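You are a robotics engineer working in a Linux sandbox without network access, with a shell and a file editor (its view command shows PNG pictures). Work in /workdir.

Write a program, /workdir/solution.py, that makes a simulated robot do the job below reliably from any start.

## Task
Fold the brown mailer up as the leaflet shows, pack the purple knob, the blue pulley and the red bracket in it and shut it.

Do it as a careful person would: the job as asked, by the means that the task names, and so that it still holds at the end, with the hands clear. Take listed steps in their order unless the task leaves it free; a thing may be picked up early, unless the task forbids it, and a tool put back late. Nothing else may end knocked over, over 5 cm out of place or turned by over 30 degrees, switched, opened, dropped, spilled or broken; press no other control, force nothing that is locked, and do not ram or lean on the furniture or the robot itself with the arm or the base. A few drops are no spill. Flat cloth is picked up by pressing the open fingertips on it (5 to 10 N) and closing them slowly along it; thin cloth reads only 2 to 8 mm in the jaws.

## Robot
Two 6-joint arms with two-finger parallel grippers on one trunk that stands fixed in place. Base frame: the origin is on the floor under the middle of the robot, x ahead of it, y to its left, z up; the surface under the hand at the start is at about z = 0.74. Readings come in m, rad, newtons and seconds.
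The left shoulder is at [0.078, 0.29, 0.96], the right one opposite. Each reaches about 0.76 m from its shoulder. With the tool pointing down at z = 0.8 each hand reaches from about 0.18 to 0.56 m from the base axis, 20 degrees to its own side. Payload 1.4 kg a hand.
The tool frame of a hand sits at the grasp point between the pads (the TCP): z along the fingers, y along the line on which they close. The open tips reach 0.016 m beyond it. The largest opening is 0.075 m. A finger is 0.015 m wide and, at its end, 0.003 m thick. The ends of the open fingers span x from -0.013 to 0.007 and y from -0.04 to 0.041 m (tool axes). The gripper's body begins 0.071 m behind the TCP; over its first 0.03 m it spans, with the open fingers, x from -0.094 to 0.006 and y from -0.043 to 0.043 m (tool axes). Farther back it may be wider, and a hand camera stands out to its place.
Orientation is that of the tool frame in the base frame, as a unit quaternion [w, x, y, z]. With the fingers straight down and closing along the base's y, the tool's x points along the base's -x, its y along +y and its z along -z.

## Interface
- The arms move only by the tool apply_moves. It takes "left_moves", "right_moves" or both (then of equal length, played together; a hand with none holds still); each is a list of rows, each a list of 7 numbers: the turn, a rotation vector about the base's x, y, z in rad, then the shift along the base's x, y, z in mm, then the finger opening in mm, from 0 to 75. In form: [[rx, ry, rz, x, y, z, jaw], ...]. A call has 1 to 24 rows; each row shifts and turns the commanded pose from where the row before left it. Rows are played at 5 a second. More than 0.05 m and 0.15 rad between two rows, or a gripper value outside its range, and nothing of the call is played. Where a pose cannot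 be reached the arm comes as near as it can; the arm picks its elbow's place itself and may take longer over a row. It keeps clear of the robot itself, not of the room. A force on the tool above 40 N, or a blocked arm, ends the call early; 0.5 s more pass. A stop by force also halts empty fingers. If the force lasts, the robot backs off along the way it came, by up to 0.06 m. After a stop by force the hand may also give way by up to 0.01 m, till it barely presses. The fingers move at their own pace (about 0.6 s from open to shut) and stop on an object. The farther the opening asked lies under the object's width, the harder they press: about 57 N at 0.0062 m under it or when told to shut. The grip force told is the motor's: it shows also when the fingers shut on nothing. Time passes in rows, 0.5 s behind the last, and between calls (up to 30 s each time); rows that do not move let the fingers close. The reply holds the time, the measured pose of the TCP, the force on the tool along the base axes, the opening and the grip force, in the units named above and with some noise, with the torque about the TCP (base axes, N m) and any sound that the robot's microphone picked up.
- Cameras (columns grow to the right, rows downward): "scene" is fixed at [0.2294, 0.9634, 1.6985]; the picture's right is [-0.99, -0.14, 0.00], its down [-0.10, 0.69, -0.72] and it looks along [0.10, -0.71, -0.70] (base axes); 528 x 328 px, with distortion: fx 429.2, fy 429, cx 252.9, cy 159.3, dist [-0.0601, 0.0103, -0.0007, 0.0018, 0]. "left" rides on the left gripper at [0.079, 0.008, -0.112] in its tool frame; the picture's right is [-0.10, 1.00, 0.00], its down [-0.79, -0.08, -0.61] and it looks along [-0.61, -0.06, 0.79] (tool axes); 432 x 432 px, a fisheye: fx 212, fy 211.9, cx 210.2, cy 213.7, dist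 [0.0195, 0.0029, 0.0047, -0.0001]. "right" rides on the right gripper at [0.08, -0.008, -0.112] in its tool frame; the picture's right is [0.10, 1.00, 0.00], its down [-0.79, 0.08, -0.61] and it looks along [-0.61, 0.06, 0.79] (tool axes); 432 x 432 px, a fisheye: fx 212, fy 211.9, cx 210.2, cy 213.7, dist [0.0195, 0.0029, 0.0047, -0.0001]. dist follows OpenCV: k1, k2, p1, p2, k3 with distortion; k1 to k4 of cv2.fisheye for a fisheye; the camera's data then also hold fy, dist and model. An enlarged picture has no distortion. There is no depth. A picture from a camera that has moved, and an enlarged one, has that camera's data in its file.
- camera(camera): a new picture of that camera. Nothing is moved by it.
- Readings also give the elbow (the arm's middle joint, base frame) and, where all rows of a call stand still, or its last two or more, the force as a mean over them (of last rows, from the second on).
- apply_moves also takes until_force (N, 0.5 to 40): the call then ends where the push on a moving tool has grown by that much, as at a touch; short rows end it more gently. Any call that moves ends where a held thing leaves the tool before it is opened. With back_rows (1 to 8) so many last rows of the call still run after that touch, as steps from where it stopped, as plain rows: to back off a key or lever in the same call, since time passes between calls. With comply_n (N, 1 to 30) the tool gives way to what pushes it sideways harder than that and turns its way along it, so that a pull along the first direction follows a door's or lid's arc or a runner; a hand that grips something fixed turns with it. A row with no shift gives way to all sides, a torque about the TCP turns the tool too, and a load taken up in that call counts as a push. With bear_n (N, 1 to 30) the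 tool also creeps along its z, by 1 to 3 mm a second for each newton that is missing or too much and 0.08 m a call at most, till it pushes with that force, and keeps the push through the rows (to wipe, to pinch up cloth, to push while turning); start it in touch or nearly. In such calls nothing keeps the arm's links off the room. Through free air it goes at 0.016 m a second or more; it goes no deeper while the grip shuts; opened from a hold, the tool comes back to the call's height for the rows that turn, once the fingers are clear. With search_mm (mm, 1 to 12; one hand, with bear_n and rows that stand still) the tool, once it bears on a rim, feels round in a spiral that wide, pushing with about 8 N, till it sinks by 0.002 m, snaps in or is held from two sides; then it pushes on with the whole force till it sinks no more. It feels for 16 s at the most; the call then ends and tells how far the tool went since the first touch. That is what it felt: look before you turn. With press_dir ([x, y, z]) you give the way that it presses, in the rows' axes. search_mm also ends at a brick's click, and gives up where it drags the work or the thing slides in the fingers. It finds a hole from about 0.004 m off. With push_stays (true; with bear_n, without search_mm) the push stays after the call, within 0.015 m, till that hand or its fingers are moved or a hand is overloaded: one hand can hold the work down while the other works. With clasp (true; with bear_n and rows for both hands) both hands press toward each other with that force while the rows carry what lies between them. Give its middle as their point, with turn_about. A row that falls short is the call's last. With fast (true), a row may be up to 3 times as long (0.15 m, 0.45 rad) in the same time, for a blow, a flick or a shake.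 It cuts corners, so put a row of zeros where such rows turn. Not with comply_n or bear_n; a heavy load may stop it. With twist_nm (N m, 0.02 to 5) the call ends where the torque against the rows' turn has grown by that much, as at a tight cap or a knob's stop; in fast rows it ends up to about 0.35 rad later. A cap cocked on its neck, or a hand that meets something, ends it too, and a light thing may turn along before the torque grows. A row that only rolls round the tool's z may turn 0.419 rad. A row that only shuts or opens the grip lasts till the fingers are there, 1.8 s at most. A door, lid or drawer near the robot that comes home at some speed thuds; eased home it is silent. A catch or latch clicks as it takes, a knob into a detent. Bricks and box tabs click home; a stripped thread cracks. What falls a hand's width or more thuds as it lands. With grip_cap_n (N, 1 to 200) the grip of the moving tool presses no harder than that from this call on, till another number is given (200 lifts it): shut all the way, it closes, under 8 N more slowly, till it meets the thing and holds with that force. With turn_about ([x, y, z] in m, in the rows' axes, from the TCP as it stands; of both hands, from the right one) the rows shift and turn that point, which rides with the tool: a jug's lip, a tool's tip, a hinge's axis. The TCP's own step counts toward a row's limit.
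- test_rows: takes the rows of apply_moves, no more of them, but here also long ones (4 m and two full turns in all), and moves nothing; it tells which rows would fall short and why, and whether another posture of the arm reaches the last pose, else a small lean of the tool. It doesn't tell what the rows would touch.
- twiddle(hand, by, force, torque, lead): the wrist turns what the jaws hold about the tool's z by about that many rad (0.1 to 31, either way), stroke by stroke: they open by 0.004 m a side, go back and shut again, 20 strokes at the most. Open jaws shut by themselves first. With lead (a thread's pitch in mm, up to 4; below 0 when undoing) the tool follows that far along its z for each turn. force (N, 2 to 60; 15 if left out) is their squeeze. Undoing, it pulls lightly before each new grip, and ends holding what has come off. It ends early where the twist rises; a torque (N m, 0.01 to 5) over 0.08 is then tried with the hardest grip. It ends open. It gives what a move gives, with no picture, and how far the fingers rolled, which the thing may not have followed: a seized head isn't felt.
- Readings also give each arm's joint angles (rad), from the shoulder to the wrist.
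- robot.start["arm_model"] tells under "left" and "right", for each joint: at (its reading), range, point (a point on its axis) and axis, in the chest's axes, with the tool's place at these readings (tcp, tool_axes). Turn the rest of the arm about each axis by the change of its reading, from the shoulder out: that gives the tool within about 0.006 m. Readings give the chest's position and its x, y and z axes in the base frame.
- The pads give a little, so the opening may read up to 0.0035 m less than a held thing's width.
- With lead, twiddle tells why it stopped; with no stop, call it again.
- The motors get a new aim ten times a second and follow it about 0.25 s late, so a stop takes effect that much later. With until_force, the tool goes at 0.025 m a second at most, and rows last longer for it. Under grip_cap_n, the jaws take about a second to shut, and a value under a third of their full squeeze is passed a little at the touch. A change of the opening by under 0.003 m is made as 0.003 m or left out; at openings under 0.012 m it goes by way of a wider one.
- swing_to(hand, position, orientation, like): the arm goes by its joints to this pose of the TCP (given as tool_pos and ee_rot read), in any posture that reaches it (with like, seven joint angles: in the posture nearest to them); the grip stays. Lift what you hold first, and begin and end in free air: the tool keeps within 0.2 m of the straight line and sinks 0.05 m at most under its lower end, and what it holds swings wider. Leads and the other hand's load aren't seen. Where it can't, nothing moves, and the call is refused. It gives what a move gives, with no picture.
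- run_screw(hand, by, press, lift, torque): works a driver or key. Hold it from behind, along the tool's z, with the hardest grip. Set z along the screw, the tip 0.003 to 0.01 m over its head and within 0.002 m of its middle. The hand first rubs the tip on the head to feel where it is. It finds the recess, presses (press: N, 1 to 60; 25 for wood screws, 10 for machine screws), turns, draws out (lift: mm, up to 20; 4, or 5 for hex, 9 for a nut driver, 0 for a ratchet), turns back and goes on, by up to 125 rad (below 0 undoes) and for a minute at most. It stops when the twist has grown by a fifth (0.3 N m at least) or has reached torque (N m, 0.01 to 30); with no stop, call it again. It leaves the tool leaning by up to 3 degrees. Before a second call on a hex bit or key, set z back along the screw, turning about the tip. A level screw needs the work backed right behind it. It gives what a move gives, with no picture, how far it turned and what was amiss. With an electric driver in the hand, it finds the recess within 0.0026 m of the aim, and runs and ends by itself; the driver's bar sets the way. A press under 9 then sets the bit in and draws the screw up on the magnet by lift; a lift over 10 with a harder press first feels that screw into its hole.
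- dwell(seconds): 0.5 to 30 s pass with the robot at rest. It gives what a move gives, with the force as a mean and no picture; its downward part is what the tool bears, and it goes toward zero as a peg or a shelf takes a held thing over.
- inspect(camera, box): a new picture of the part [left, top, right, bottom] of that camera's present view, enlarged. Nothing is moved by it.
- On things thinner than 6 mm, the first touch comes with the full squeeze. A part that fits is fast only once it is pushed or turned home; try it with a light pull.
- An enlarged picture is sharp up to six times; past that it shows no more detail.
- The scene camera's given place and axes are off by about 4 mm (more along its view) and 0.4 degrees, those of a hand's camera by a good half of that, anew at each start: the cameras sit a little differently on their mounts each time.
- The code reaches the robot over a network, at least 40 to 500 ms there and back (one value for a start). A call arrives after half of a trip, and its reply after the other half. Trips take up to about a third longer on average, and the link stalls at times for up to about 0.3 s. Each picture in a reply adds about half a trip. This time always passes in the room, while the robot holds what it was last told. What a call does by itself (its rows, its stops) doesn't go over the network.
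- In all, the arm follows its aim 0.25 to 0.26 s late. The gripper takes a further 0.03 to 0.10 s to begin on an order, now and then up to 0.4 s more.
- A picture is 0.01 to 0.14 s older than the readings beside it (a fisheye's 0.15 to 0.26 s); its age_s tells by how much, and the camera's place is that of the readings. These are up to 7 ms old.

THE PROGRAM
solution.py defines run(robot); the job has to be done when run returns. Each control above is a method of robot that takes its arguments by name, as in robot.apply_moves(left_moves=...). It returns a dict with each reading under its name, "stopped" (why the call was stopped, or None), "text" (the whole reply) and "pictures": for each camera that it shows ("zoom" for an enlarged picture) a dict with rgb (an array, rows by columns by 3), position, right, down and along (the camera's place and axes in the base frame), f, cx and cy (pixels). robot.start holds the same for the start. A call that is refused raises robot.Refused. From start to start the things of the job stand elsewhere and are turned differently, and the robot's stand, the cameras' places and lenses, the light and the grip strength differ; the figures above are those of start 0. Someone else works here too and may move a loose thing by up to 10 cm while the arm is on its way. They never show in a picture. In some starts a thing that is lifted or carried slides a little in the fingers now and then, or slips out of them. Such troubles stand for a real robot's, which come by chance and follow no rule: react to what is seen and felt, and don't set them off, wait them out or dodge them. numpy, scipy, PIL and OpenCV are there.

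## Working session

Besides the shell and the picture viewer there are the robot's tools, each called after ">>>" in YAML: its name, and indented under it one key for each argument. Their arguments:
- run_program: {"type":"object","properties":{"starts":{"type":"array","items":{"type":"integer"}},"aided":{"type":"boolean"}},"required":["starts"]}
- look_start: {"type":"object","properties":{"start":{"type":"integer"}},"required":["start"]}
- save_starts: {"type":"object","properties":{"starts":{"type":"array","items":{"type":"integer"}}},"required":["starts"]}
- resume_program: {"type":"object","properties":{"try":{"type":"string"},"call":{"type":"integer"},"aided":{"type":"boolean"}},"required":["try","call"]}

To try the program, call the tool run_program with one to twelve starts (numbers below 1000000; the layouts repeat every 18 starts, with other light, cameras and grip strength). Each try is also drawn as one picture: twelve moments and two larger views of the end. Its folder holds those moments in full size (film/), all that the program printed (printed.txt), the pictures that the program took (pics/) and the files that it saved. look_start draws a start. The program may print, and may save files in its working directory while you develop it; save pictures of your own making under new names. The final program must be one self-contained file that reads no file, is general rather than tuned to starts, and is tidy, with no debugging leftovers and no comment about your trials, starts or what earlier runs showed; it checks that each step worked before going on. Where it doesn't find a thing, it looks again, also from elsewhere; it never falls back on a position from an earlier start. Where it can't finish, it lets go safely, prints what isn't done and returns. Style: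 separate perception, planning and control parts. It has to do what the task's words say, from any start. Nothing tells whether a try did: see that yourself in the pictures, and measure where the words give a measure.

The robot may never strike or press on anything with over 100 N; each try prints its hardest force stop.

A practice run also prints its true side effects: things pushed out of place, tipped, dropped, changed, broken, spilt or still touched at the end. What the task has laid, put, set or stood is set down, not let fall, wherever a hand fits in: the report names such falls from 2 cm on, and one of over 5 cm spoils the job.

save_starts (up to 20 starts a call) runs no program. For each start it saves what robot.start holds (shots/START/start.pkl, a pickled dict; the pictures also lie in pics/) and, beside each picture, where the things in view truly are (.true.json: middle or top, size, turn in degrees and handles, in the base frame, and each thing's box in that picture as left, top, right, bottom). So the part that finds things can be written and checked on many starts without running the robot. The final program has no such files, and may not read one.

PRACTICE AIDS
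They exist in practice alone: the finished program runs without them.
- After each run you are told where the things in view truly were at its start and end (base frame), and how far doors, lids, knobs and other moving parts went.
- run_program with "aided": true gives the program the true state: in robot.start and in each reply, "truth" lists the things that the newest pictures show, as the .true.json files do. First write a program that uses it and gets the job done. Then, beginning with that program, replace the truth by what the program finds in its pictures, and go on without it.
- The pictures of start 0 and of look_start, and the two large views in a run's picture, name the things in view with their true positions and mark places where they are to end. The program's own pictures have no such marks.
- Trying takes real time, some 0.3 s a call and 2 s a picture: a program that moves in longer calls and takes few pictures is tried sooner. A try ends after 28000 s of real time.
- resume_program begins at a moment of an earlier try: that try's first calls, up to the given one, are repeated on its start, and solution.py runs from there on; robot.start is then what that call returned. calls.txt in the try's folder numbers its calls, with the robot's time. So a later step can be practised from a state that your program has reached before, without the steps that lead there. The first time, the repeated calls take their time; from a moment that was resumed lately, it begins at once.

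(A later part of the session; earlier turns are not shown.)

>>> run_program:
  starts: [598641,536523,400620,660019,628812,455041,566752,986244,22273,189854,177401,533036]

```text
start 598641: the program ran to its end; ended at 734 s after 504 calls; force stops 0; side effects: none; picture: runs/081_start598641/film.png
truly, at the start (base frame, m): brown mailer middle [0.252, 0.252, 0.741], turned -72.0 degrees; purple knob middle [0.203, 0.532, 0.75], turned 65.0 degrees; brown mailer inside top [0.256, 0.253, 0.743], turned -72.0 degrees; blue pulley middle [0.42, 0.09, 0.75], turned 65.0 degrees; red bracket middle [0.35, -0.079, 0.75], turned 15.0 degrees; brown mailer right inner wall middle [0.31, 0.069, 0.741], turned to 0.0 degrees (shut 90.0, open 0.0); brown mailer right wall top middle [0.301, 0.1, 0.741], turned to 0.0 degrees (shut 90.0, open 0.0); brown mailer right outer wall middle [0.291, 0.13, 0.741], turned to 0.0 degrees (shut 90.0, open 0.0); brown mailer right front ear middle [0.204, 0.108, 0.741], turned to -0.0 degrees (shut 90.0, open 0.0); brown mailer left outer wall middle [0.213, 0.373, 0.741], turned to 0.0 degrees (shut 90.0, open 0.0); brown mailer right back ear middle [0.374, 0.163, 0.741], turned to 0.0 degrees (shut 90.0, open 0.0); brown mailer back wall middle [0.338, 0.279, 0.741], turned to -0.0 degrees (shut 90.0, open 0.0); brown mailer left back ear middle [0.3, 0.396, 0.741], turned to 0.0 degrees (shut 90.0, open 0.0); brown mailer left wall top middle [0.203, 0.404, 0.741], turned to 0.0 degrees (shut 90.0, open 0.0); brown mailer front wall middle [0.166, 0.224, 0.741], turned to 0.0 degrees (shut 90.0, open 0.0); brown mailer left front ear middle [0.13, 0.341, 0.741], turned to -0.0 degrees (shut 90.0, open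 0.0)
truly, at the end (base frame, m): brown mailer left wall top middle [0.368, 0.147, 0.8], turned to 80.6 degrees (shut 90.0, open 0.0); brown mailer right wall top middle [0.383, -0.042, 0.8], turned to 83.0 degrees (shut 90.0, open 0.0); brown mailer left lid wing middle [0.369, 0.139, 0.776], turned to 90.6 degrees (shut 90.0, open 0.0); brown mailer right lid wing middle [0.382, -0.033, 0.776], turned to 93.3 degrees (shut 90.0, open 0.0); brown mailer left inner wall middle [0.369, 0.144, 0.772], turned to 98.6 degrees (shut 90.0, open 0.0); brown mailer left outer wall middle [0.368, 0.151, 0.771], turned to 89.6 degrees (shut 90.0, open 0.0); brown mailer right outer wall middle [0.383, -0.046, 0.771], turned to 89.6 degrees (shut 90.0, open 0.0); brown mailer right inner wall middle [0.383, -0.039, 0.772], turned to 96.2 degrees (shut 90.0, open 0.0); brown mailer lid middle [0.376, 0.052, 0.797], turned to 91.1 degrees (shut 90.0, open 0.0); brown mailer front wall middle [0.314, 0.048, 0.77], turned to 89.3 degrees (shut 90.0, open 0.0); brown mailer tuck flap middle [0.317, 0.048, 0.769], turned to 88.5 degrees (shut 90.0, open 0.0); brown mailer back wall middle [0.436, 0.057, 0.771], turned to 91.1 degrees (shut 90.0, open 0.0); crank middle [0.506, -0.003, 0.766], turned 135.0 degrees; bearing plate middle [0.523, -0.141, 0.744], turned -45.0 degrees; spacer tube middle [0.57, -0.066, 0.763], turned -45.0 degrees; spool pinion middle [0.546, 0.057, 0.774], turned -45.0 degrees
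truly, parts that move: brown mailer right inner wall turns from 90 (shut) to 0 (open) degrees: 0 at the start, 0 to 111.9 on the way, 96.2 at the end; brown mailer right wall top turns from 90 (shut) to 0 (open) degrees: 0 at the start, 0 to 98.3 on the way, 83 at the end; brown mailer right outer wall turns from 90 (shut) to 0 (open) degrees: 0 at the start, 0 to 90.4 on the way, 89.6 at the end; brown mailer right front ear turns from 90 (shut) to 0 (open) degrees: -0 at the start, -0 to 156.9 on the way, 89.5 at the end; brown mailer left outer wall turns from 90 (shut) to 0 (open) degrees: 0 at the start, 0 to 90.5 on the way, 89.6 at the end; brown mailer right back ear turns from 90 (shut) to 0 (open) degrees: 0 at the start, -29 to 149.3 on the way, 89.5 at the end; brown mailer back wall turns from 90 (shut) to 0 (open) degrees: -0 at the start, -0 to 148.3 on the way, 91.1 at the end; brown mailer left back ear turns from 90 (shut) to 0 (open) degrees: 0 at the start, -29 to 164.8 on the way, 89.6 at the end
t 733.9 calls 504 cpu 41

start 536523: the program ran to its end; ended at 969 s after 612 calls; force stops 0; side effects: none; picture: runs/081_start536523/film.png
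truly, at the start (base frame, m): brown mailer middle [0.252, 0.252, 0.741], turned -72.0 degrees; purple knob middle [0.203, 0.532, 0.75], turned 65.0 degrees; brown mailer inside top [0.256, 0.253, 0.743], turned -72.0 degrees; blue pulley middle [0.42, 0.09, 0.75], turned 65.0 degrees; red bracket middle [0.35, -0.079, 0.75], turned 15.0 degrees; brown mailer left back ear middle [0.3, 0.396, 0.741], turned to 0.0 degrees (shut 90.0, open 0.0); brown mailer left lid wing middle [0.391, 0.41, 0.741], turned to 0.0 degrees (shut 90.0, open 0.0); brown mailer right inner wall middle [0.31, 0.069, 0.741], turned to 0.0 degrees (shut 90.0, open 0.0); mailer leaflet middle [0.479, 0.54, 0.873], turned -28.0 degrees; brown mailer right wall top middle [0.301, 0.1, 0.741], turned to 0.0 degrees (shut 90.0, open 0.0); brown mailer back wall middle [0.338, 0.279, 0.741], turned to -0.0 degrees (shut 90.0, open 0.0); brown mailer lid middle [0.423, 0.306, 0.741], turned to -0.0 degrees (shut 90.0, open 0.0); brown mailer right front ear middle [0.204, 0.108, 0.741], turned to -0.0 degrees (shut 90.0, open 0.0); brown mailer right outer wall middle [0.291, 0.13, 0.741], turned to 0.0 degrees (shut 90.0, open 0.0); brown mailer left outer wall middle [0.213, 0.373, 0.741], turned to 0.0 degrees (shut 90.0, open 0.0); brown mailer left wall top middle [0.203, 0.404, 0.741], turned to 0.0 degrees (shut 90.0, open 0.0)
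truly, at the end (base frame, m): brown mailer middle [0.408, 0.049, 0.741], turned -90.0 degrees; purple knob middle [0.406, 0.042, 0.753], turned 62.0 degrees; blue pulley middle [0.382, -0.004, 0.753], turned 63.0 degrees; red bracket middle [0.4, 0.092, 0.753], turned -3.0 degrees; brown mailer left lid wing middle [0.406, 0.135, 0.816], turned to 91.0 degrees (shut 90.0, open 0.0); brown mailer tuck flap middle [0.345, 0.049, 0.858], turned to 52.4 degrees (shut 90.0, open 0.0); brown mailer right lid wing middle [0.405, -0.038, 0.816], turned to 91.4 degrees (shut 90.0, open 0.0); brown mailer left wall top middle [0.409, 0.144, 0.8], turned to 80.5 degrees (shut 90.0, open 0.0); brown mailer right wall top middle [0.407, -0.046, 0.8], turned to 82.1 degrees (shut 90.0, open 0.0); brown mailer lid middle [0.419, 0.049, 0.833], turned to 54.7 degrees (shut 90.0, open 0.0); brown mailer left outer wall middle [0.409, 0.147, 0.771], turned to 89.6 degrees (shut 90.0, open 0.0); brown mailer right outer wall middle [0.407, -0.05, 0.771], turned to 89.6 degrees (shut 90.0, open 0.0); brown mailer front wall middle [0.347, 0.049, 0.77], turned to 90.9 degrees (shut 90.0, open 0.0); brown mailer back wall middle [0.469, 0.048, 0.771], turned to 91.3 degrees (shut 90.0, open 0.0); crank middle [0.507, -0.003, 0.766], turned 135.0 degrees; bearing plate middle [0.523, -0.141, 0.744], turned -45.0 degrees
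truly, parts that move: brown mailer left back ear turns from 90 (shut) to 0 (open) degrees: 0 at the start, -30.5 to 157.2 on the way, 89.6 at the end; brown mailer left lid wing turns from 90 (shut) to 0 (open) degrees: 0 at the start, 0 to 154.7 on the way, 91 at the end; brown mailer right inner wall turns from 90 (shut) to 0 (open) degrees: 0 at the start, 0 to 111.3 on the way, 97.1 at the end; brown mailer right wall top turns from 90 (shut) to 0 (open) degrees: 0 at the start, -0.2 to 98.6 on the way, 82.1 at the end; brown mailer back wall turns from 90 (shut) to 0 (open) degrees: -0 at the start, -0 to 148.7 on the way, 91.3 at the end; brown mailer lid turns from 90 (shut) to 0 (open) degrees: -0 at the start, -4.2 to 87.2 on the way, 54.7 at the end; brown mailer right front ear turns from 90 (shut) to 0 (open) degrees: -0 at the start, -0 to 163.1 on the way, 89.6 at the end; brown mailer right outer wall turns from 90 (shut) to 0 (open) degrees: 0 at the start, 0 to 90.4 on the way, 89.6 at the end
While shutting the lid: the lid does not stay shut
While shutting the lid: the lid does not stay shut
While shutting the lid: the lid does not stay shut
While shutting the lid: the lid does not stay shut
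Not done: shutting the lid
t 968.2 calls 612 cpu 65

start 400620: the program ran to its end; ended at 174 s after 134 calls; force stops 0; side effects: none; picture: runs/081_start400620/film.png
truly, at the start (base frame, m): brown mailer middle [0.355, -0.009, 0.741], turned -53.0 degrees; purple knob middle [0.619, 0.214, 0.75], turned -129.0 degrees; brown mailer inside top [0.358, -0.007, 0.743], turned -53.0 degrees; blue pulley middle [0.28, -0.224, 0.75], turned 66.0 degrees; red bracket middle [0.534, -0.237, 0.75], turned -96.0 degrees; brown mailer right front ear middle [0.356, -0.16, 0.741], turned to -0.0 degrees (shut 90.0, open 0.0); brown mailer right outer wall middle [0.431, -0.111, 0.741], turned to 0.0 degrees (shut 90.0, open 0.0); brown mailer right wall top middle [0.45, -0.137, 0.741], turned to 0.0 degrees (shut 90.0, open 0.0); brown mailer right inner wall middle [0.469, -0.163, 0.741], turned to 0.0 degrees (shut 90.0, open 0.0); brown mailer front wall middle [0.283, -0.063, 0.741], turned to 0.0 degrees (shut 90.0, open 0.0); brown mailer left outer wall middle [0.279, 0.093, 0.741], turned to 0.0 degrees (shut 90.0, open 0.0); brown mailer left back ear middle [0.354, 0.142, 0.741], turned to 0.0 degrees (shut 90.0, open 0.0); brown mailer left wall top middle [0.26, 0.119, 0.741], turned to 0.0 degrees (shut 90.0, open 0.0); brown mailer left inner wall middle [0.241, 0.145, 0.741], turned to 0.0 degrees (shut 90.0, open 0.0); spool pinion middle [0.426, -0.346, 0.774], turned -90.0 degrees; crank middle [0.356, -0.36, 0.766], turned 90.0 degrees
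truly, at the end (base frame, m): brown mailer middle [0.355, -0.003, 0.741], turned -56.0 degrees; purple knob middle [0.619, 0.214, 0.75], turned -129.0 degrees; brown mailer inside top [0.358, 0.0, 0.743], turned -56.0 degrees; blue pulley middle [0.292, -0.307, 0.75], turned -113.0 degrees; red bracket middle [0.575, -0.231, 0.75], turned -92.0 degrees; brown mailer right lid wing middle [0.531, -0.012, 0.832], turned to 24.0 degrees (shut 90.0, open 0.0); brown mailer right back ear middle [0.491, -0.058, 0.761], turned to 0.0 degrees (shut 90.0, open 0.0); brown mailer right inner wall middle [0.463, -0.161, 0.742], turned to -0.0 degrees (shut 90.0, open 0.0); brown mailer right wall top middle [0.445, -0.135, 0.742], turned to -0.0 degrees (shut 90.0, open 0.0); brown mailer right outer wall middle [0.427, -0.108, 0.742], turned to 0.0 degrees (shut 90.0, open 0.0); brown mailer left lid wing middle [0.415, 0.169, 0.826], turned to 0.1 degrees (shut 90.0, open 0.0); brown mailer lid middle [0.475, 0.079, 0.825], turned to 0.8 degrees (shut 90.0, open 0.0); brown mailer back wall middle [0.423, 0.044, 0.762], turned to 44.4 degrees (shut 90.0, open 0.0); brown mailer right front ear middle [0.35, -0.154, 0.742], turned to 0.0 degrees (shut 90.0, open 0.0); brown mailer tuck flap middle [0.525, 0.113, 0.885], turned to 0.0 degrees (shut 90.0, open 0.0); brown mailer left back ear middle [0.353, 0.144, 0.761], turned to 0.0 degrees (shut 90.0, open 0.0)
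truly, parts that move: brown mailer right front ear turns from 90 (shut) to 0 (open) degrees: -0 at the start, -0 to -0 on the way, 0 at the end; brown mailer right outer wall turns from 90 (shut) to 0 (open) degrees: 0 at the start, 0 to 0 on the way, 0 at the end; brown mailer right wall top turns from 90 (shut) to 0 (open) degrees: 0 at the start, 0 to 0 on the way, -0 at the end; brown mailer right inner wall turns from 90 (shut) to 0 (open) degrees: 0 at the start, 0 to 0 on the way, -0 at the end; brown mailer front wall turns from 90 (shut) to 0 (open) degrees: 0 at the start, 0 to 0.2 on the way, 0.2 at the end; brown mailer left outer wall turns from 90 (shut) to 0 (open) degrees: 0 at the start, 0 to 0.1 on the way, 0.1 at the end; brown mailer left back ear turns from 90 (shut) to 0 (open) degrees: 0 at the start, 0 to 0 on the way, 0 at the end; brown mailer left wall top turns from 90 (shut) to 0 (open) degrees: 0 at the start, 0 to 0 on the way, -0 at the end
While folding the back wall: an arm would meet the robot or the other arm
While folding the back wall: the right hand missed the wing: it closed to 44.2 mm
While recovering: an arm would meet the robot or the other arm
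While folding the back wall: an arm would meet the robot or the other arm
While recovering: an arm would meet the robot or the other arm
While folding the back wall: an arm would meet the robot or the other arm
While recovering: an arm would meet the robot or the other arm
Not done: folding the back wall; folding the front wall; folding the first side; folding the second side; packing the parts; shutting the lid
t 165.3 calls 134 cpu 11

start 660019: the program ran to its end; ended at 664 s after 462 calls; force stops 0; side effects: none; picture: runs/081_start660019/film.png
truly, at the start (base frame, m): brown mailer middle [0.369, -0.002, 0.741], turned -97.0 degrees; purple knob middle [0.638, 0.151, 0.75], turned -125.0 degrees; brown mailer inside top [0.373, -0.003, 0.743], turned -97.0 degrees; blue pulley middle [0.572, -0.274, 0.75], turned 41.0 degrees; red bracket middle [0.464, -0.272, 0.75], turned 70.0 degrees; brown mailer left front ear middle [0.296, 0.13, 0.741], turned to -0.0 degrees (shut 90.0, open 0.0); brown mailer front wall middle [0.28, 0.009, 0.741], turned to 0.0 degrees (shut 90.0, open 0.0); bearing plate middle [0.37, -0.47, 0.744], turned -90.0 degrees; brown mailer left outer wall middle [0.385, 0.124, 0.741], turned to 0.0 degrees (shut 90.0, open 0.0); brown mailer left wall top middle [0.389, 0.157, 0.741], turned to 0.0 degrees (shut 90.0, open 0.0); spacer tube middle [0.456, -0.502, 0.763], turned -90.0 degrees; brown mailer left inner wall middle [0.393, 0.188, 0.741], turned to 0.0 degrees (shut 90.0, open 0.0); spacer tube middle [0.456, -0.45, 0.763], turned -90.0 degrees; brown mailer right front ear middle [0.266, -0.113, 0.741], turned to -0.0 degrees (shut 90.0, open 0.0); brown mailer left back ear middle [0.473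, 0.108, 0.741], turned to 0.0 degrees (shut 90.0, open 0.0); brown mailer back wall middle [0.459, -0.013, 0.741], turned to -0.0 degrees (shut 90.0, open 0.0)
truly, at the end (base frame, m): brown mailer left wall top middle [0.376, 0.06, 0.8], turned to 82.8 degrees (shut 90.0, open 0.0); brown mailer right wall top middle [0.364, -0.13, 0.8], turned to 80.5 degrees (shut 90.0, open 0.0); brown mailer left lid wing middle [0.376, 0.05, 0.776], turned to 93.2 degrees (shut 90.0, open 0.0); brown mailer right lid wing middle [0.365, -0.122, 0.776], turned to 89.0 degrees (shut 90.0, open 0.0); brown mailer left outer wall middle [0.376, 0.063, 0.771], turned to 89.6 degrees (shut 90.0, open 0.0); brown mailer left inner wall middle [0.376, 0.056, 0.772], turned to 96.4 degrees (shut 90.0, open 0.0); brown mailer right inner wall middle [0.364, -0.126, 0.772], turned to 98.7 degrees (shut 90.0, open 0.0); brown mailer right outer wall middle [0.364, -0.133, 0.771], turned to 89.6 degrees (shut 90.0, open 0.0); brown mailer lid middle [0.371, -0.035, 0.797], turned to 91.5 degrees (shut 90.0, open 0.0); brown mailer front wall middle [0.308, -0.031, 0.77], turned to 89.4 degrees (shut 90.0, open 0.0); brown mailer tuck flap middle [0.311, -0.031, 0.769], turned to 88.1 degrees (shut 90.0, open 0.0); brown mailer back wall middle [0.431, -0.039, 0.771], turned to 90.8 degrees (shut 90.0, open 0.0); crank middle [0.456, -0.36, 0.766], turned 90.0 degrees; spool pinion middle [0.526, -0.346, 0.774], turned -90.0 degrees; spacer tube middle [0.456, -0.45, 0.763], turned -90.0 degrees; crank gear middle [0.526, -0.416, 0.783], turned -90.0 degrees
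truly, parts that move: brown mailer left front ear turns from 90 (shut) to 0 (open) degrees: -0 at the start, -0 to 162.4 on the way, 89.5 at the end; brown mailer front wall turns from 90 (shut) to 0 (open) degrees: 0 at the start, -1.9 to 89.8 on the way, 89.4 at the end; brown mailer left outer wall turns from 90 (shut) to 0 (open) degrees: 0 at the start, 0 to 90.4 on the way, 89.6 at the end; brown mailer left wall top turns from 90 (shut) to 0 (open) degrees: 0 at the start, 0 to 98.3 on the way, 82.8 at the end; brown mailer left inner wall turns from 90 (shut) to 0 (open) degrees: 0 at the start, 0 to 110.2 on the way, 96.4 at the end; brown mailer right front ear turns from 90 (shut) to 0 (open) degrees: -0 at the start, -1.3 to 166.2 on the way, 89.5 at the end; brown mailer left back ear turns from 90 (shut) to 0 (open) degrees: 0 at the start, -27.9 to 155.6 on the way, 89.6 at the end; brown mailer back wall turns from 90 (shut) to 0 (open) degrees: -0 at the start, -0 to 148.1 on the way, 90.8 at the end
t 663.8 calls 462 cpu 32

start 628812: the program ran to its end; ended at 811 s after 481 calls; force stops 0; side effects: none; picture: runs/081_start628812/film.png
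truly, at the start (base frame, m): brown mailer middle [0.273, 0.05, 0.741], turned -111.0 degrees; purple knob middle [0.479, 0.291, 0.75], turned 9.0 degrees; brown mailer inside top [0.277, 0.049, 0.743], turned -111.0 degrees; blue pulley middle [0.318, -0.201, 0.75], turned -165.0 degrees; red bracket middle [0.453, -0.226, 0.75], turned -50.0 degrees; brown mailer left outer wall middle [0.32, 0.169, 0.741], turned to 0.0 degrees (shut 90.0, open 0.0); brown mailer left wall top middle [0.332, 0.199, 0.741], turned to 0.0 degrees (shut 90.0, open 0.0); brown mailer left back ear middle [0.401, 0.131, 0.741], turned to 0.0 degrees (shut 90.0, open 0.0); brown mailer left front ear middle [0.235, 0.197, 0.741], turned to -0.0 degrees (shut 90.0, open 0.0); brown mailer left inner wall middle [0.343, 0.229, 0.741], turned to 0.0 degrees (shut 90.0, open 0.0); brown mailer back wall middle [0.358, 0.017, 0.741], turned to -0.0 degrees (shut 90.0, open 0.0); brown mailer front wall middle [0.189, 0.083, 0.741], turned to 0.0 degrees (shut 90.0, open 0.0); brown mailer right back ear middle [0.311, -0.096, 0.741], turned to 0.0 degrees (shut 90.0, open 0.0); brown mailer right wall top middle [0.215, -0.098, 0.741], turned to 0.0 degrees (shut 90.0, open 0.0); brown mailer right inner wall middle [0.203, -0.128, 0.741], turned to 0.0 degrees (shut 90.0, open 0.0); brown mailer right lid wing middle [0.402, -0.117, 0.741], turned to 0.0 degrees (shut 90.0, open 0.0)
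truly, at the end (base frame, m): brown mailer right wall top middle [0.368, -0.072, 0.8], turned to 80.5 degrees (shut 90.0, open 0.0); brown mailer left wall top middle [0.384, 0.118, 0.8], turned to 82.8 degrees (shut 90.0, open 0.0); brown mailer right lid wing middle [0.369, -0.064, 0.776], turned to 89.0 degrees (shut 90.0, open 0.0); brown mailer left lid wing middle [0.383, 0.109, 0.776], turned to 91.7 degrees (shut 90.0, open 0.0); brown mailer left outer wall middle [0.384, 0.121, 0.771], turned to 89.6 degrees (shut 90.0, open 0.0); brown mailer right inner wall middle [0.368, -0.068, 0.772], turned to 98.7 degrees (shut 90.0, open 0.0); brown mailer right outer wall middle [0.368, -0.075, 0.771], turned to 89.6 degrees (shut 90.0, open 0.0); brown mailer left inner wall middle [0.384, 0.114, 0.772], turned to 96.4 degrees (shut 90.0, open 0.0); brown mailer lid middle [0.376, 0.023, 0.797], turned to 91.2 degrees (shut 90.0, open 0.0); brown mailer front wall middle [0.314, 0.028, 0.77], turned to 89.4 degrees (shut 90.0, open 0.0); brown mailer back wall middle [0.437, 0.018, 0.771], turned to 91.0 degrees (shut 90.0, open 0.0); crank middle [0.356, -0.31, 0.766], turned 90.0 degrees; spool pinion middle [0.426, -0.296, 0.774], turned -90.0 degrees; red hex driver middle [0.485, 0.434, 0.818], turned -90.0 degrees; crank gear middle [0.426, -0.366, 0.783], turned -90.0 degrees; gear holder middle [0.393, -0.371, 0.747], turned -90.0 degrees
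truly, parts that move: brown mailer left outer wall turns from 90 (shut) to 0 (open) degrees: 0 at the start, 0 to 90.4 on the way, 89.6 at the end; brown mailer left wall top turns from 90 (shut) to 0 (open) degrees: 0 at the start, 0 to 98.3 on the way, 82.8 at the end; brown mailer left back ear turns from 90 (shut) to 0 (open) degrees: 0 at the start, -32.6 to 152.4 on the way, 89.6 at the end; brown mailer left front ear turns from 90 (shut) to 0 (open) degrees: -0 at the start, -0 to 170.7 on the way, 89.5 at the end; brown mailer left inner wall turns from 90 (shut) to 0 (open) degrees: 0 at the start, 0 to 108.7 on the way, 96.4 at the end; brown mailer back wall turns from 90 (shut) to 0 (open) degrees: -0 at the start, -0 to 149.2 on the way, 91 at the end; brown mailer front wall turns from 90 (shut) to 0 (open) degrees: 0 at the start, 0 to 89.6 on the way, 89.4 at the end; brown mailer right back ear turns from 90 (shut) to 0 (open) degrees: 0 at the start, -32.6 to 159.7 on the way, 89.6 at the end
t 810.2 calls 481 cpu 28

start 455041: the program ran to its end; ended at 683 s after 482 calls; force stops 0; side effects: none; picture: runs/081_start455041/film.png
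truly, at the start (base frame, m): brown mailer middle [0.35, -0.034, 0.741], turned -103.0 degrees; purple knob middle [0.526, 0.186, 0.75], turned -100.0 degrees; brown mailer inside top [0.354, -0.035, 0.743], turned -103.0 degrees; blue pulley middle [0.433, -0.296, 0.75], turned -69.0 degrees; red bracket middle [0.284, -0.303, 0.75], turned 160.0 degrees; brown mailer left front ear middle [0.291, 0.106, 0.741], turned to -0.0 degrees (shut 90.0, open 0.0); brown mailer front wall middle [0.262, -0.013, 0.741], turned to 0.0 degrees (shut 90.0, open 0.0); brown mailer left outer wall middle [0.379, 0.09, 0.741], turned to 0.0 degrees (shut 90.0, open 0.0); brown mailer left wall top middle [0.387, 0.122, 0.741], turned to 0.0 degrees (shut 90.0, open 0.0); brown mailer right inner wall middle [0.306, -0.22, 0.741], turned to 0.0 degrees (shut 90.0, open 0.0); brown mailer left inner wall middle [0.394, 0.153, 0.741], turned to 0.0 degrees (shut 90.0, open 0.0); brown mailer right wall top middle [0.314, -0.189, 0.741], turned to 0.0 degrees (shut 90.0, open 0.0); brown mailer right outer wall middle [0.321, -0.158, 0.741], turned to 0.0 degrees (shut 90.0, open 0.0); brown mailer right front ear middle [0.235, -0.132, 0.741], turned to -0.0 degrees (shut 90.0, open 0.0); brown mailer right back ear middle [0.409, -0.173, 0.741], turned to 0.0 degrees (shut 90.0, open 0.0); brown mailer left back ear middle [0.465, 0.065, 0.741], turned to 0.0 degrees (shut 90.0, open 0.0)
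truly, at the end (base frame, m): brown mailer left wall top middle [0.365, 0.046, 0.8], turned to 80.8 degrees (shut 90.0, open 0.0); brown mailer right wall top middle [0.382, -0.143, 0.8], turned to 82.5 degrees (shut 90.0, open 0.0); brown mailer left lid wing middle [0.365, 0.038, 0.776], turned to 91.4 degrees (shut 90.0, open 0.0); brown mailer left inner wall middle [0.365, 0.043, 0.772], turned to 98.4 degrees (shut 90.0, open 0.0); brown mailer left outer wall middle [0.364, 0.05, 0.771], turned to 89.6 degrees (shut 90.0, open 0.0); brown mailer right lid wing middle [0.381, -0.134, 0.776], turned to 93.3 degrees (shut 90.0, open 0.0); brown mailer right outer wall middle [0.382, -0.146, 0.771], turned to 89.6 degrees (shut 90.0, open 0.0); brown mailer right inner wall middle [0.382, -0.139, 0.772], turned to 96.8 degrees (shut 90.0, open 0.0); brown mailer lid middle [0.374, -0.048, 0.797], turned to 91.1 degrees (shut 90.0, open 0.0); brown mailer front wall middle [0.312, -0.054, 0.77], turned to 89.3 degrees (shut 90.0, open 0.0); brown mailer back wall middle [0.434, -0.043, 0.771], turned to 91.1 degrees (shut 90.0, open 0.0); spool pinion middle [0.426, -0.396, 0.774], turned -90.0 degrees; crank middle [0.356, -0.41, 0.766], turned 90.0 degrees; red hex driver middle [0.485, 0.334, 0.818], turned -90.0 degrees; crank gear middle [0.426, -0.466, 0.783], turned -90.0 degrees; gear holder middle [0.393, -0.471, 0.747], turned -90.0 degrees
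truly, parts that move: brown mailer left front ear turns from 90 (shut) to 0 (open) degrees: -0 at the start, -0.5 to 164.4 on the way, 89.5 at the end; brown mailer front wall turns from 90 (shut) to 0 (open) degrees: 0 at the start, 0 to 89.9 on the way, 89.3 at the end; brown mailer left outer wall turns from 90 (shut) to 0 (open) degrees: 0 at the start, 0 to 90.1 on the way, 89.6 at the end; brown mailer left wall top turns from 90 (shut) to 0 (open) degrees: 0 at the start, 0 to 98.5 on the way, 80.8 at the end; brown mailer right inner wall turns from 90 (shut) to 0 (open) degrees: 0 at the start, 0 to 110.6 on the way, 96.8 at the end; brown mailer left inner wall turns from 90 (shut) to 0 (open) degrees: 0 at the start, 0 to 111.9 on the way, 98.4 at the end; brown mailer right wall top turns from 90 (shut) to 0 (open) degrees: 0 at the start, 0 to 99 on the way, 82.5 at the end; brown mailer right outer wall turns from 90 (shut) to 0 (open) degrees: 0 at the start, 0 to 90.5 on the way, 89.6 at the end
t 682.3 calls 482 cpu 25

start 566752: the program ran to its end; ended at 784 s after 463 calls; force stops 0; side effects: none; picture: runs/081_start566752/film.png
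truly, at the start (base frame, m): brown mailer middle [0.32, -0.01, 0.741], turned -71.0 degrees; purple knob middle [0.521, 0.238, 0.75], turned -118.0 degrees; brown mailer inside top [0.324, -0.009, 0.743], turned -71.0 degrees; blue pulley middle [0.534, -0.234, 0.75], turned 15.0 degrees; red bracket middle [0.287, -0.295, 0.75], turned 56.0 degrees; brown mailer left outer wall middle [0.278, 0.11, 0.741], turned to 0.0 degrees (shut 90.0, open 0.0); brown mailer right inner wall middle [0.383, -0.191, 0.741], turned to 0.0 degrees (shut 90.0, open 0.0); brown mailer left wall top middle [0.267, 0.141, 0.741], turned to 0.0 degrees (shut 90.0, open 0.0); brown mailer left back ear middle [0.364, 0.135, 0.741], turned to 0.0 degrees (shut 90.0, open 0.0); brown mailer right front ear middle [0.276, -0.155, 0.741], turned to -0.0 degrees (shut 90.0, open 0.0); brown mailer right wall top middle [0.373, -0.161, 0.741], turned to 0.0 degrees (shut 90.0, open 0.0); brown mailer left inner wall middle [0.257, 0.171, 0.741], turned to 0.0 degrees (shut 90.0, open 0.0); brown mailer right outer wall middle [0.362, -0.13, 0.741], turned to 0.0 degrees (shut 90.0, open 0.0); crank middle [0.356, -0.36, 0.766], turned 90.0 degrees; spool pinion middle [0.426, -0.346, 0.774], turned -90.0 degrees; brown mailer left front ear middle [0.195, 0.076, 0.741], turned to -0.0 degrees (shut 90.0, open 0.0)
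truly, at the end (base frame, m): brown mailer right wall top middle [0.395, -0.114, 0.8], turned to 81.5 degrees (shut 90.0, open 0.0); brown mailer left wall top middle [0.383, 0.076, 0.8], turned to 80.9 degrees (shut 90.0, open 0.0); brown mailer right lid wing middle [0.394, -0.105, 0.776], turned to 93.8 degrees (shut 90.0, open 0.0); brown mailer right outer wall middle [0.395, -0.117, 0.771], turned to 89.6 degrees (shut 90.0, open 0.0); brown mailer right inner wall middle [0.395, -0.11, 0.772], turned to 97.7 degrees (shut 90.0, open 0.0); brown mailer left lid wing middle [0.384, 0.067, 0.776], turned to 92.1 degrees (shut 90.0, open 0.0); brown mailer left inner wall middle [0.383, 0.072, 0.772], turned to 98.3 degrees (shut 90.0, open 0.0); brown mailer left outer wall middle [0.383, 0.079, 0.771], turned to 89.6 degrees (shut 90.0, open 0.0); brown mailer lid middle [0.389, -0.019, 0.797], turned to 91.0 degrees (shut 90.0, open 0.0); brown mailer front wall middle [0.327, -0.023, 0.77], turned to 89.2 degrees (shut 90.0, open 0.0); spool pinion middle [0.426, -0.346, 0.774], turned -90.0 degrees; crank middle [0.356, -0.36, 0.766], turned 90.0 degrees; crank gear middle [0.426, -0.416, 0.783], turned -90.0 degrees; red hex driver middle [0.485, 0.384, 0.818], turned -90.0 degrees; gear holder middle [0.393, -0.421, 0.747], turned -90.0 degrees; spacer tube middle [0.356, -0.45, 0.763], turned -90.0 degrees
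truly, parts that move: brown mailer left outer wall turns from 90 (shut) to 0 (open) degrees: 0 at the start, 0 to 90.4 on the way, 89.6 at the end; brown mailer right inner wall turns from 90 (shut) to 0 (open) degrees: 0 at the start, 0 to 111.1 on the way, 97.7 at the end; brown mailer left wall top turns from 90 (shut) to 0 (open) degrees: 0 at the start, 0 to 98.6 on the way, 80.9 at the end; brown mailer left back ear turns from 90 (shut) to 0 (open) degrees: 0 at the start, -27.8 to 162.1 on the way, 89.6 at the end; brown mailer right front ear turns from 90 (shut) to 0 (open) degrees: -0 at the start, -0 to 165.3 on the way, 89.5 at the end; brown mailer right wall top turns from 90 (shut) to 0 (open) degrees: 0 at the start, 0 to 99 on the way, 81.5 at the end; brown mailer left inner wall turns from 90 (shut) to 0 (open) degrees: 0 at the start, 0 to 110.3 on the way, 98.3 at the end; brown mailer right outer wall turns from 90 (shut) to 0 (open) degrees: 0 at the start, 0 to 90.4 on the way, 89.6 at the end
t 782.9 calls 463 cpu 25

start 986244: the program ran to its end; ended at 779 s after 525 calls; force stops 2, the hardest at 48 N; side effects: none; picture: runs/081_start986244/film.png
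truly, at the start (base frame, m): brown mailer middle [0.303, 0.069, 0.741], turned -89.0 degrees; purple knob middle [0.469, 0.276, 0.75], turned -79.0 degrees; brown mailer inside top [0.307, 0.069, 0.743], turned -89.0 degrees; blue pulley middle [0.396, -0.212, 0.75], turned -71.0 degrees; red bracket middle [0.497, -0.188, 0.75], turned -152.0 degrees; brown mailer right wall top middle [0.304, -0.091, 0.741], turned to 0.0 degrees (shut 90.0, open 0.0); brown mailer right inner wall middle [0.304, -0.123, 0.741], turned to 0.0 degrees (shut 90.0, open 0.0); brown mailer left back ear middle [0.391, 0.192, 0.741], turned to 0.0 degrees (shut 90.0, open 0.0); brown mailer right outer wall middle [0.304, -0.059, 0.741], turned to 0.0 degrees (shut 90.0, open 0.0); brown mailer left outer wall middle [0.302, 0.196, 0.741], turned to 0.0 degrees (shut 90.0, open 0.0); brown mailer left wall top middle [0.301, 0.229, 0.741], turned to 0.0 degrees (shut 90.0, open 0.0); brown mailer right back ear middle [0.393, -0.053, 0.741], turned to 0.0 degrees (shut 90.0, open 0.0); brown mailer left inner wall middle [0.301, 0.261, 0.741], turned to 0.0 degrees (shut 90.0, open 0.0); brown mailer back wall middle [0.393, 0.07, 0.741], turned to -0.0 degrees (shut 90.0, open 0.0); brown mailer right front ear middle [0.215, -0.054, 0.741], turned to -0.0 degrees (shut 90.0, open 0.0); brown mailer left lid wing middle [0.483, 0.179, 0.741], turned to 0.0 degrees (shut 90.0, open 0.0)
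truly, at the end (base frame, m): brown mailer left wall top middle [0.361, 0.13, 0.8], turned to 80.5 degrees (shut 90.0, open 0.0); brown mailer right wall top middle [0.373, -0.06, 0.8], turned to 81.4 degrees (shut 90.0, open 0.0); brown mailer left lid wing middle [0.362, 0.121, 0.776], turned to 91.5 degrees (shut 90.0, open 0.0); brown mailer right lid wing middle [0.373, -0.051, 0.776], turned to 93.0 degrees (shut 90.0, open 0.0); brown mailer left inner wall middle [0.362, 0.126, 0.772], turned to 98.7 degrees (shut 90.0, open 0.0); brown mailer left outer wall middle [0.361, 0.133, 0.771], turned to 89.6 degrees (shut 90.0, open 0.0); brown mailer right outer wall middle [0.373, -0.064, 0.771], turned to 89.6 degrees (shut 90.0, open 0.0); brown mailer right inner wall middle [0.373, -0.057, 0.772], turned to 97.9 degrees (shut 90.0, open 0.0); brown mailer lid middle [0.368, 0.035, 0.797], turned to 91.2 degrees (shut 90.0, open 0.0); brown mailer front wall middle [0.306, 0.031, 0.77], turned to 89.4 degrees (shut 90.0, open 0.0); brown mailer tuck flap middle [0.309, 0.031, 0.769], turned to 88.3 degrees (shut 90.0, open 0.0); brown mailer back wall middle [0.428, 0.038, 0.771], turned to 91.0 degrees (shut 90.0, open 0.0); crank middle [0.406, -0.31, 0.766], turned 90.0 degrees; spool pinion middle [0.476, -0.296, 0.774], turned -90.0 degrees; crank gear middle [0.476, -0.366, 0.783], turned -90.0 degrees; spacer tube middle [0.406, -0.4, 0.763], turned -90.0 degrees
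truly, parts that move: brown mailer right wall top turns from 90 (shut) to 0 (open) degrees: 0 at the start, 0 to 99.2 on the way, 81.4 at the end; brown mailer right inner wall turns from 90 (shut) to 0 (open) degrees: 0 at the start, 0 to 111.3 on the way, 97.9 at the end; brown mailer left back ear turns from 90 (shut) to 0 (open) degrees: 0 at the start, -36.1 to 161.6 on the way, 89.6 at the end; brown mailer right outer wall turns from 90 (shut) to 0 (open) degrees: 0 at the start, 0 to 90.4 on the way, 89.6 at the end; brown mailer left outer wall turns from 90 (shut) to 0 (open) degrees: 0 at the start, 0 to 90.5 on the way, 89.6 at the end; brown mailer left wall top turns from 90 (shut) to 0 (open) degrees: 0 at the start, 0 to 98.8 on the way, 80.5 at the end; brown mailer right back ear turns from 90 (shut) to 0 (open) degrees: 0 at the start, -36.1 to 149.9 on the way, 89.6 at the end; brown mailer left inner wall turns from 90 (shut) to 0 (open) degrees: 0 at the start, 0 to 110.9 on the way, 98.7 at the end
While folding the front wall: stopped in row 18 (left hand): the force on the tool passed its limit at 40 N (the readings are from after the stop); the commanded pose is now the measured one
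While recovering: stopped in row 6 (left hand): the force on the tool passed its limit at 48 N (the readings are from after the stop); the commanded pose is now the measured one
While folding the front wall: the right hand missed the wing: it closed to 0.0 mm
t 778.6 calls 525 cpu 30

start 22273: the program ran to its end; ended at 722 s after 481 calls; force stops 0; side effects: none; picture: runs/081_start22273/film.png
truly, at the start (base frame, m): brown mailer middle [0.306, -0.01, 0.741], turned -116.0 degrees; purple knob middle [0.511, 0.165, 0.75], turned 126.0 degrees; brown mailer inside top [0.31, -0.012, 0.743], turned -116.0 degrees; blue pulley middle [0.425, -0.283, 0.75], turned 157.0 degrees; red bracket middle [0.344, -0.264, 0.75], turned -168.0 degrees; brown mailer right back ear middle [0.332, -0.159, 0.741], turned to 0.0 degrees (shut 90.0, open 0.0); brown mailer left outer wall middle [0.363, 0.104, 0.741], turned to 0.0 degrees (shut 90.0, open 0.0); brown mailer left front ear middle [0.28, 0.139, 0.741], turned to -0.0 degrees (shut 90.0, open 0.0); brown mailer left wall top middle [0.377, 0.133, 0.741], turned to 0.0 degrees (shut 90.0, open 0.0); brown mailer right lid wing middle [0.421, -0.187, 0.741], turned to 0.0 degrees (shut 90.0, open 0.0); brown mailer left inner wall middle [0.391, 0.162, 0.741], turned to 0.0 degrees (shut 90.0, open 0.0); brown mailer right wall top middle [0.236, -0.153, 0.741], turned to 0.0 degrees (shut 90.0, open 0.0); brown mailer right outer wall middle [0.25, -0.124, 0.741], turned to 0.0 degrees (shut 90.0, open 0.0); brown mailer right inner wall middle [0.222, -0.182, 0.741], turned to 0.0 degrees (shut 90.0, open 0.0); brown mailer front wall middle [0.225, 0.03, 0.741], turned to 0.0 degrees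 (shut 90.0, open 0.0); brown mailer left back ear middle [0.44, 0.06, 0.741], turned to 0.0 degrees (shut 90.0, open 0.0)
truly, at the end (base frame, m): brown mailer left wall top middle [0.376, 0.061, 0.8], turned to 81.3 degrees (shut 90.0, open 0.0); brown mailer right wall top middle [0.363, -0.129, 0.8], turned to 80.4 degrees (shut 90.0, open 0.0); brown mailer left lid wing middle [0.376, 0.051, 0.776], turned to 93.8 degrees (shut 90.0, open 0.0); brown mailer left outer wall middle [0.377, 0.064, 0.771], turned to 89.6 degrees (shut 90.0, open 0.0); brown mailer left inner wall middle [0.376, 0.057, 0.772], turned to 97.9 degrees (shut 90.0, open 0.0); brown mailer right lid wing middle [0.364, -0.12, 0.776], turned to 91.0 degrees (shut 90.0, open 0.0); brown mailer right inner wall middle [0.363, -0.125, 0.772], turned to 98.8 degrees (shut 90.0, open 0.0); brown mailer right outer wall middle [0.363, -0.132, 0.771], turned to 89.6 degrees (shut 90.0, open 0.0); brown mailer lid middle [0.37, -0.034, 0.797], turned to 91.2 degrees (shut 90.0, open 0.0); brown mailer front wall middle [0.308, -0.03, 0.77], turned to 89.3 degrees (shut 90.0, open 0.0); brown mailer back wall middle [0.431, -0.038, 0.771], turned to 91.0 degrees (shut 90.0, open 0.0); red hex driver middle [0.485, 0.334, 0.818], turned -90.0 degrees; crank middle [0.356, -0.41, 0.766], turned 90.0 degrees; spool pinion middle [0.426, -0.396, 0.774], turned -90.0 degrees; tool stand middle [0.453, 0.38, 0.763], turned -90.0 degrees; crank gear middle [0.426, -0.466, 0.783], turned -90.0 degrees
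truly, parts that move: brown mailer right back ear turns from 90 (shut) to 0 (open) degrees: 0 at the start, -27.8 to 158.9 on the way, 89.5 at the end; brown mailer left outer wall turns from 90 (shut) to 0 (open) degrees: 0 at the start, 0 to 90.4 on the way, 89.6 at the end; brown mailer left front ear turns from 90 (shut) to 0 (open) degrees: -0 at the start, -0 to 166 on the way, 89.5 at the end; brown mailer left wall top turns from 90 (shut) to 0 (open) degrees: 0 at the start, 0 to 98.5 on the way, 81.3 at the end; brown mailer right lid wing turns from 90 (shut) to 0 (open) degrees: 0 at the start, 0 to 154.4 on the way, 91 at the end; brown mailer left inner wall turns from 90 (shut) to 0 (open) degrees: 0 at the start, 0 to 106.5 on the way, 97.9 at the end; brown mailer right wall top turns from 90 (shut) to 0 (open) degrees: 0 at the start, 0 to 98.2 on the way, 80.4 at the end; brown mailer right outer wall turns from 90 (shut) to 0 (open) degrees: 0 at the start, 0 to 90.5 on the way, 89.6 at the end
t 721.8 calls 481 cpu 25

start 189854: the program ran to its end; ended at 769 s after 485 calls; force stops 0; side effects: none; picture: runs/081_start189854/film.png
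truly, at the start (base frame, m): brown mailer middle [0.262, -0.045, 0.741], turned -78.0 degrees; purple knob middle [0.536, 0.225, 0.75], turned -166.0 degrees; brown mailer inside top [0.266, -0.044, 0.743], turned -78.0 degrees; blue pulley middle [0.521, -0.147, 0.75], turned -118.0 degrees; red bracket middle [0.489, -0.226, 0.75], turned -36.0 degrees; brown mailer left back ear middle [0.323, 0.094, 0.741], turned to 0.0 degrees (shut 90.0, open 0.0); brown mailer left wall top middle [0.228, 0.111, 0.741], turned to 0.0 degrees (shut 90.0, open 0.0); brown mailer left outer wall middle [0.235, 0.08, 0.741], turned to 0.0 degrees (shut 90.0, open 0.0); brown mailer left inner wall middle [0.221, 0.142, 0.741], turned to 0.0 degrees (shut 90.0, open 0.0); brown mailer left lid wing middle [0.415, 0.1, 0.741], turned to 0.0 degrees (shut 90.0, open 0.0); brown mailer right outer wall middle [0.29, -0.17, 0.741], turned to 0.0 degrees (shut 90.0, open 0.0); brown mailer right wall top middle [0.297, -0.201, 0.741], turned to 0.0 degrees (shut 90.0, open 0.0); brown mailer right inner wall middle [0.303, -0.232, 0.741], turned to 0.0 degrees (shut 90.0, open 0.0); brown mailer back wall middle [0.351, -0.025, 0.741], turned to -0.0 degrees (shut 90.0, open 0.0); brown mailer right back ear middle [0.376, -0.145, 0.741], turned to 0.0 degrees (shut 90.0, open 0.0); brown mailer right front ear middle [0.201, -0.184, 0.741], turned to -0.0 degrees (shut 90.0, open 0.0)
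truly, at the end (base frame, m): brown mailer left wall top middle [0.382, 0.068, 0.8], turned to 80.6 degrees (shut 90.0, open 0.0); brown mailer right wall top middle [0.392, -0.122, 0.8], turned to 81.6 degrees (shut 90.0, open 0.0); brown mailer left lid wing middle [0.383, 0.06, 0.776], turned to 90.4 degrees (shut 90.0, open 0.0); brown mailer left inner wall middle [0.383, 0.065, 0.772], turned to 98.6 degrees (shut 90.0, open 0.0); brown mailer left outer wall middle [0.382, 0.072, 0.771], turned to 89.6 degrees (shut 90.0, open 0.0); brown mailer right lid wing middle [0.392, -0.114, 0.776], turned to 90.0 degrees (shut 90.0, open 0.0); brown mailer right outer wall middle [0.392, -0.125, 0.771], turned to 89.6 degrees (shut 90.0, open 0.0); brown mailer right inner wall middle [0.392, -0.118, 0.772], turned to 97.6 degrees (shut 90.0, open 0.0); brown mailer lid middle [0.388, -0.027, 0.797], turned to 91.0 degrees (shut 90.0, open 0.0); brown mailer front wall middle [0.326, -0.03, 0.77], turned to 89.2 degrees (shut 90.0, open 0.0); brown mailer back wall middle [0.448, -0.024, 0.771], turned to 91.2 degrees (shut 90.0, open 0.0); spool pinion middle [0.426, -0.346, 0.774], turned -90.0 degrees; crank middle [0.356, -0.36, 0.766], turned 90.0 degrees; crank gear middle [0.426, -0.416, 0.783], turned -90.0 degrees; red hex driver middle [0.485, 0.384, 0.818], turned -90.0 degrees; gear holder middle [0.393, -0.421, 0.747], turned -90.0 degrees
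truly, parts that move: brown mailer left back ear turns from 90 (shut) to 0 (open) degrees: 0 at the start, -28.2 to 164.4 on the way, 89.6 at the end; brown mailer left wall top turns from 90 (shut) to 0 (open) degrees: 0 at the start, 0 to 98.8 on the way, 80.6 at the end; brown mailer left outer wall turns from 90 (shut) to 0 (open) degrees: 0 at the start, 0 to 90.3 on the way, 89.6 at the end; brown mailer left inner wall turns from 90 (shut) to 0 (open) degrees: 0 at the start, 0 to 108.2 on the way, 98.6 at the end; brown mailer left lid wing turns from 90 (shut) to 0 (open) degrees: 0 at the start, 0 to 153.1 on the way, 90.4 at the end; brown mailer right outer wall turns from 90 (shut) to 0 (open) degrees: 0 at the start, 0 to 90.4 on the way, 89.6 at the end; brown mailer right wall top turns from 90 (shut) to 0 (open) degrees: 0 at the start, -0.6 to 98.3 on the way, 81.6 at the end; brown mailer right inner wall turns from 90 (shut) to 0 (open) degrees: 0 at the start, -0.4 to 108 on the way, 97.6 at the end
t 768.4 calls 485 cpu 26

start 177401: the program ran to its end; ended at 900 s after 497 calls; force stops 0; side effects: none; picture: runs/081_start177401/film.png
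truly, at the start (base frame, m): brown mailer middle [0.253, -0.044, 0.741], turned -98.0 degrees; purple knob middle [0.511, 0.213, 0.75], turned 32.0 degrees; brown mailer inside top [0.257, -0.045, 0.743], turned -98.0 degrees; blue pulley middle [0.536, -0.252, 0.75], turned -135.0 degrees; red bracket middle [0.425, -0.301, 0.75], turned -179.0 degrees; brown mailer left outer wall middle [0.272, 0.082, 0.741], turned to 0.0 degrees (shut 90.0, open 0.0); brown mailer right back ear middle [0.324, -0.178, 0.741], turned to 0.0 degrees (shut 90.0, open 0.0); brown mailer left wall top middle [0.277, 0.114, 0.741], turned to 0.0 degrees (shut 90.0, open 0.0); brown mailer left back ear middle [0.359, 0.064, 0.741], turned to 0.0 degrees (shut 90.0, open 0.0); brown mailer right inner wall middle [0.225, -0.234, 0.741], turned to 0.0 degrees (shut 90.0, open 0.0); brown mailer right wall top middle [0.23, -0.202, 0.741], turned to 0.0 degrees (shut 90.0, open 0.0); brown mailer right outer wall middle [0.235, -0.17, 0.741], turned to 0.0 degrees (shut 90.0, open 0.0); brown mailer left front ear middle [0.183, 0.09, 0.741], turned to -0.0 degrees (shut 90.0, open 0.0); brown mailer left inner wall middle [0.281, 0.146, 0.741], turned to 0.0 degrees (shut 90.0, open 0.0); brown mailer back wall middle [0.343, -0.057, 0.741], turned to -0.0 degrees (shut 90.0, open 0.0); brown mailer right lid wing middle [0.417, -0.178, 0.741], turned to 0.0 degrees (shut 90.0, open 0.0)
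truly, at the end (base frame, m): brown mailer right wall top middle [0.351, -0.133, 0.8], turned to 80.6 degrees (shut 90.0, open 0.0); brown mailer left wall top middle [0.363, 0.057, 0.8], turned to 81.7 degrees (shut 90.0, open 0.0); brown mailer right lid wing middle [0.352, -0.125, 0.776], turned to 90.6 degrees (shut 90.0, open 0.0); brown mailer left lid wing middle [0.363, 0.048, 0.776], turned to 92.1 degrees (shut 90.0, open 0.0); brown mailer right outer wall middle [0.351, -0.137, 0.771], turned to 89.6 degrees (shut 90.0, open 0.0); brown mailer right inner wall middle [0.352, -0.129, 0.772], turned to 98.6 degrees (shut 90.0, open 0.0); brown mailer left outer wall middle [0.363, 0.06, 0.771], turned to 89.6 degrees (shut 90.0, open 0.0); brown mailer left inner wall middle [0.363, 0.053, 0.772], turned to 97.5 degrees (shut 90.0, open 0.0); brown mailer lid middle [0.358, -0.038, 0.797], turned to 91.5 degrees (shut 90.0, open 0.0); brown mailer front wall middle [0.296, -0.034, 0.77], turned to 89.4 degrees (shut 90.0, open 0.0); brown mailer tuck flap middle [0.299, -0.035, 0.769], turned to 88.1 degrees (shut 90.0, open 0.0); brown mailer back wall middle [0.418, -0.042, 0.771], turned to 90.7 degrees (shut 90.0, open 0.0); red hex driver middle [0.485, 0.334, 0.818], turned -90.0 degrees; crank middle [0.356, -0.41, 0.766], turned 90.0 degrees; spool pinion middle [0.426, -0.396, 0.774], turned -90.0 degrees; crank gear middle [0.426, -0.466, 0.783], turned -90.0 degrees
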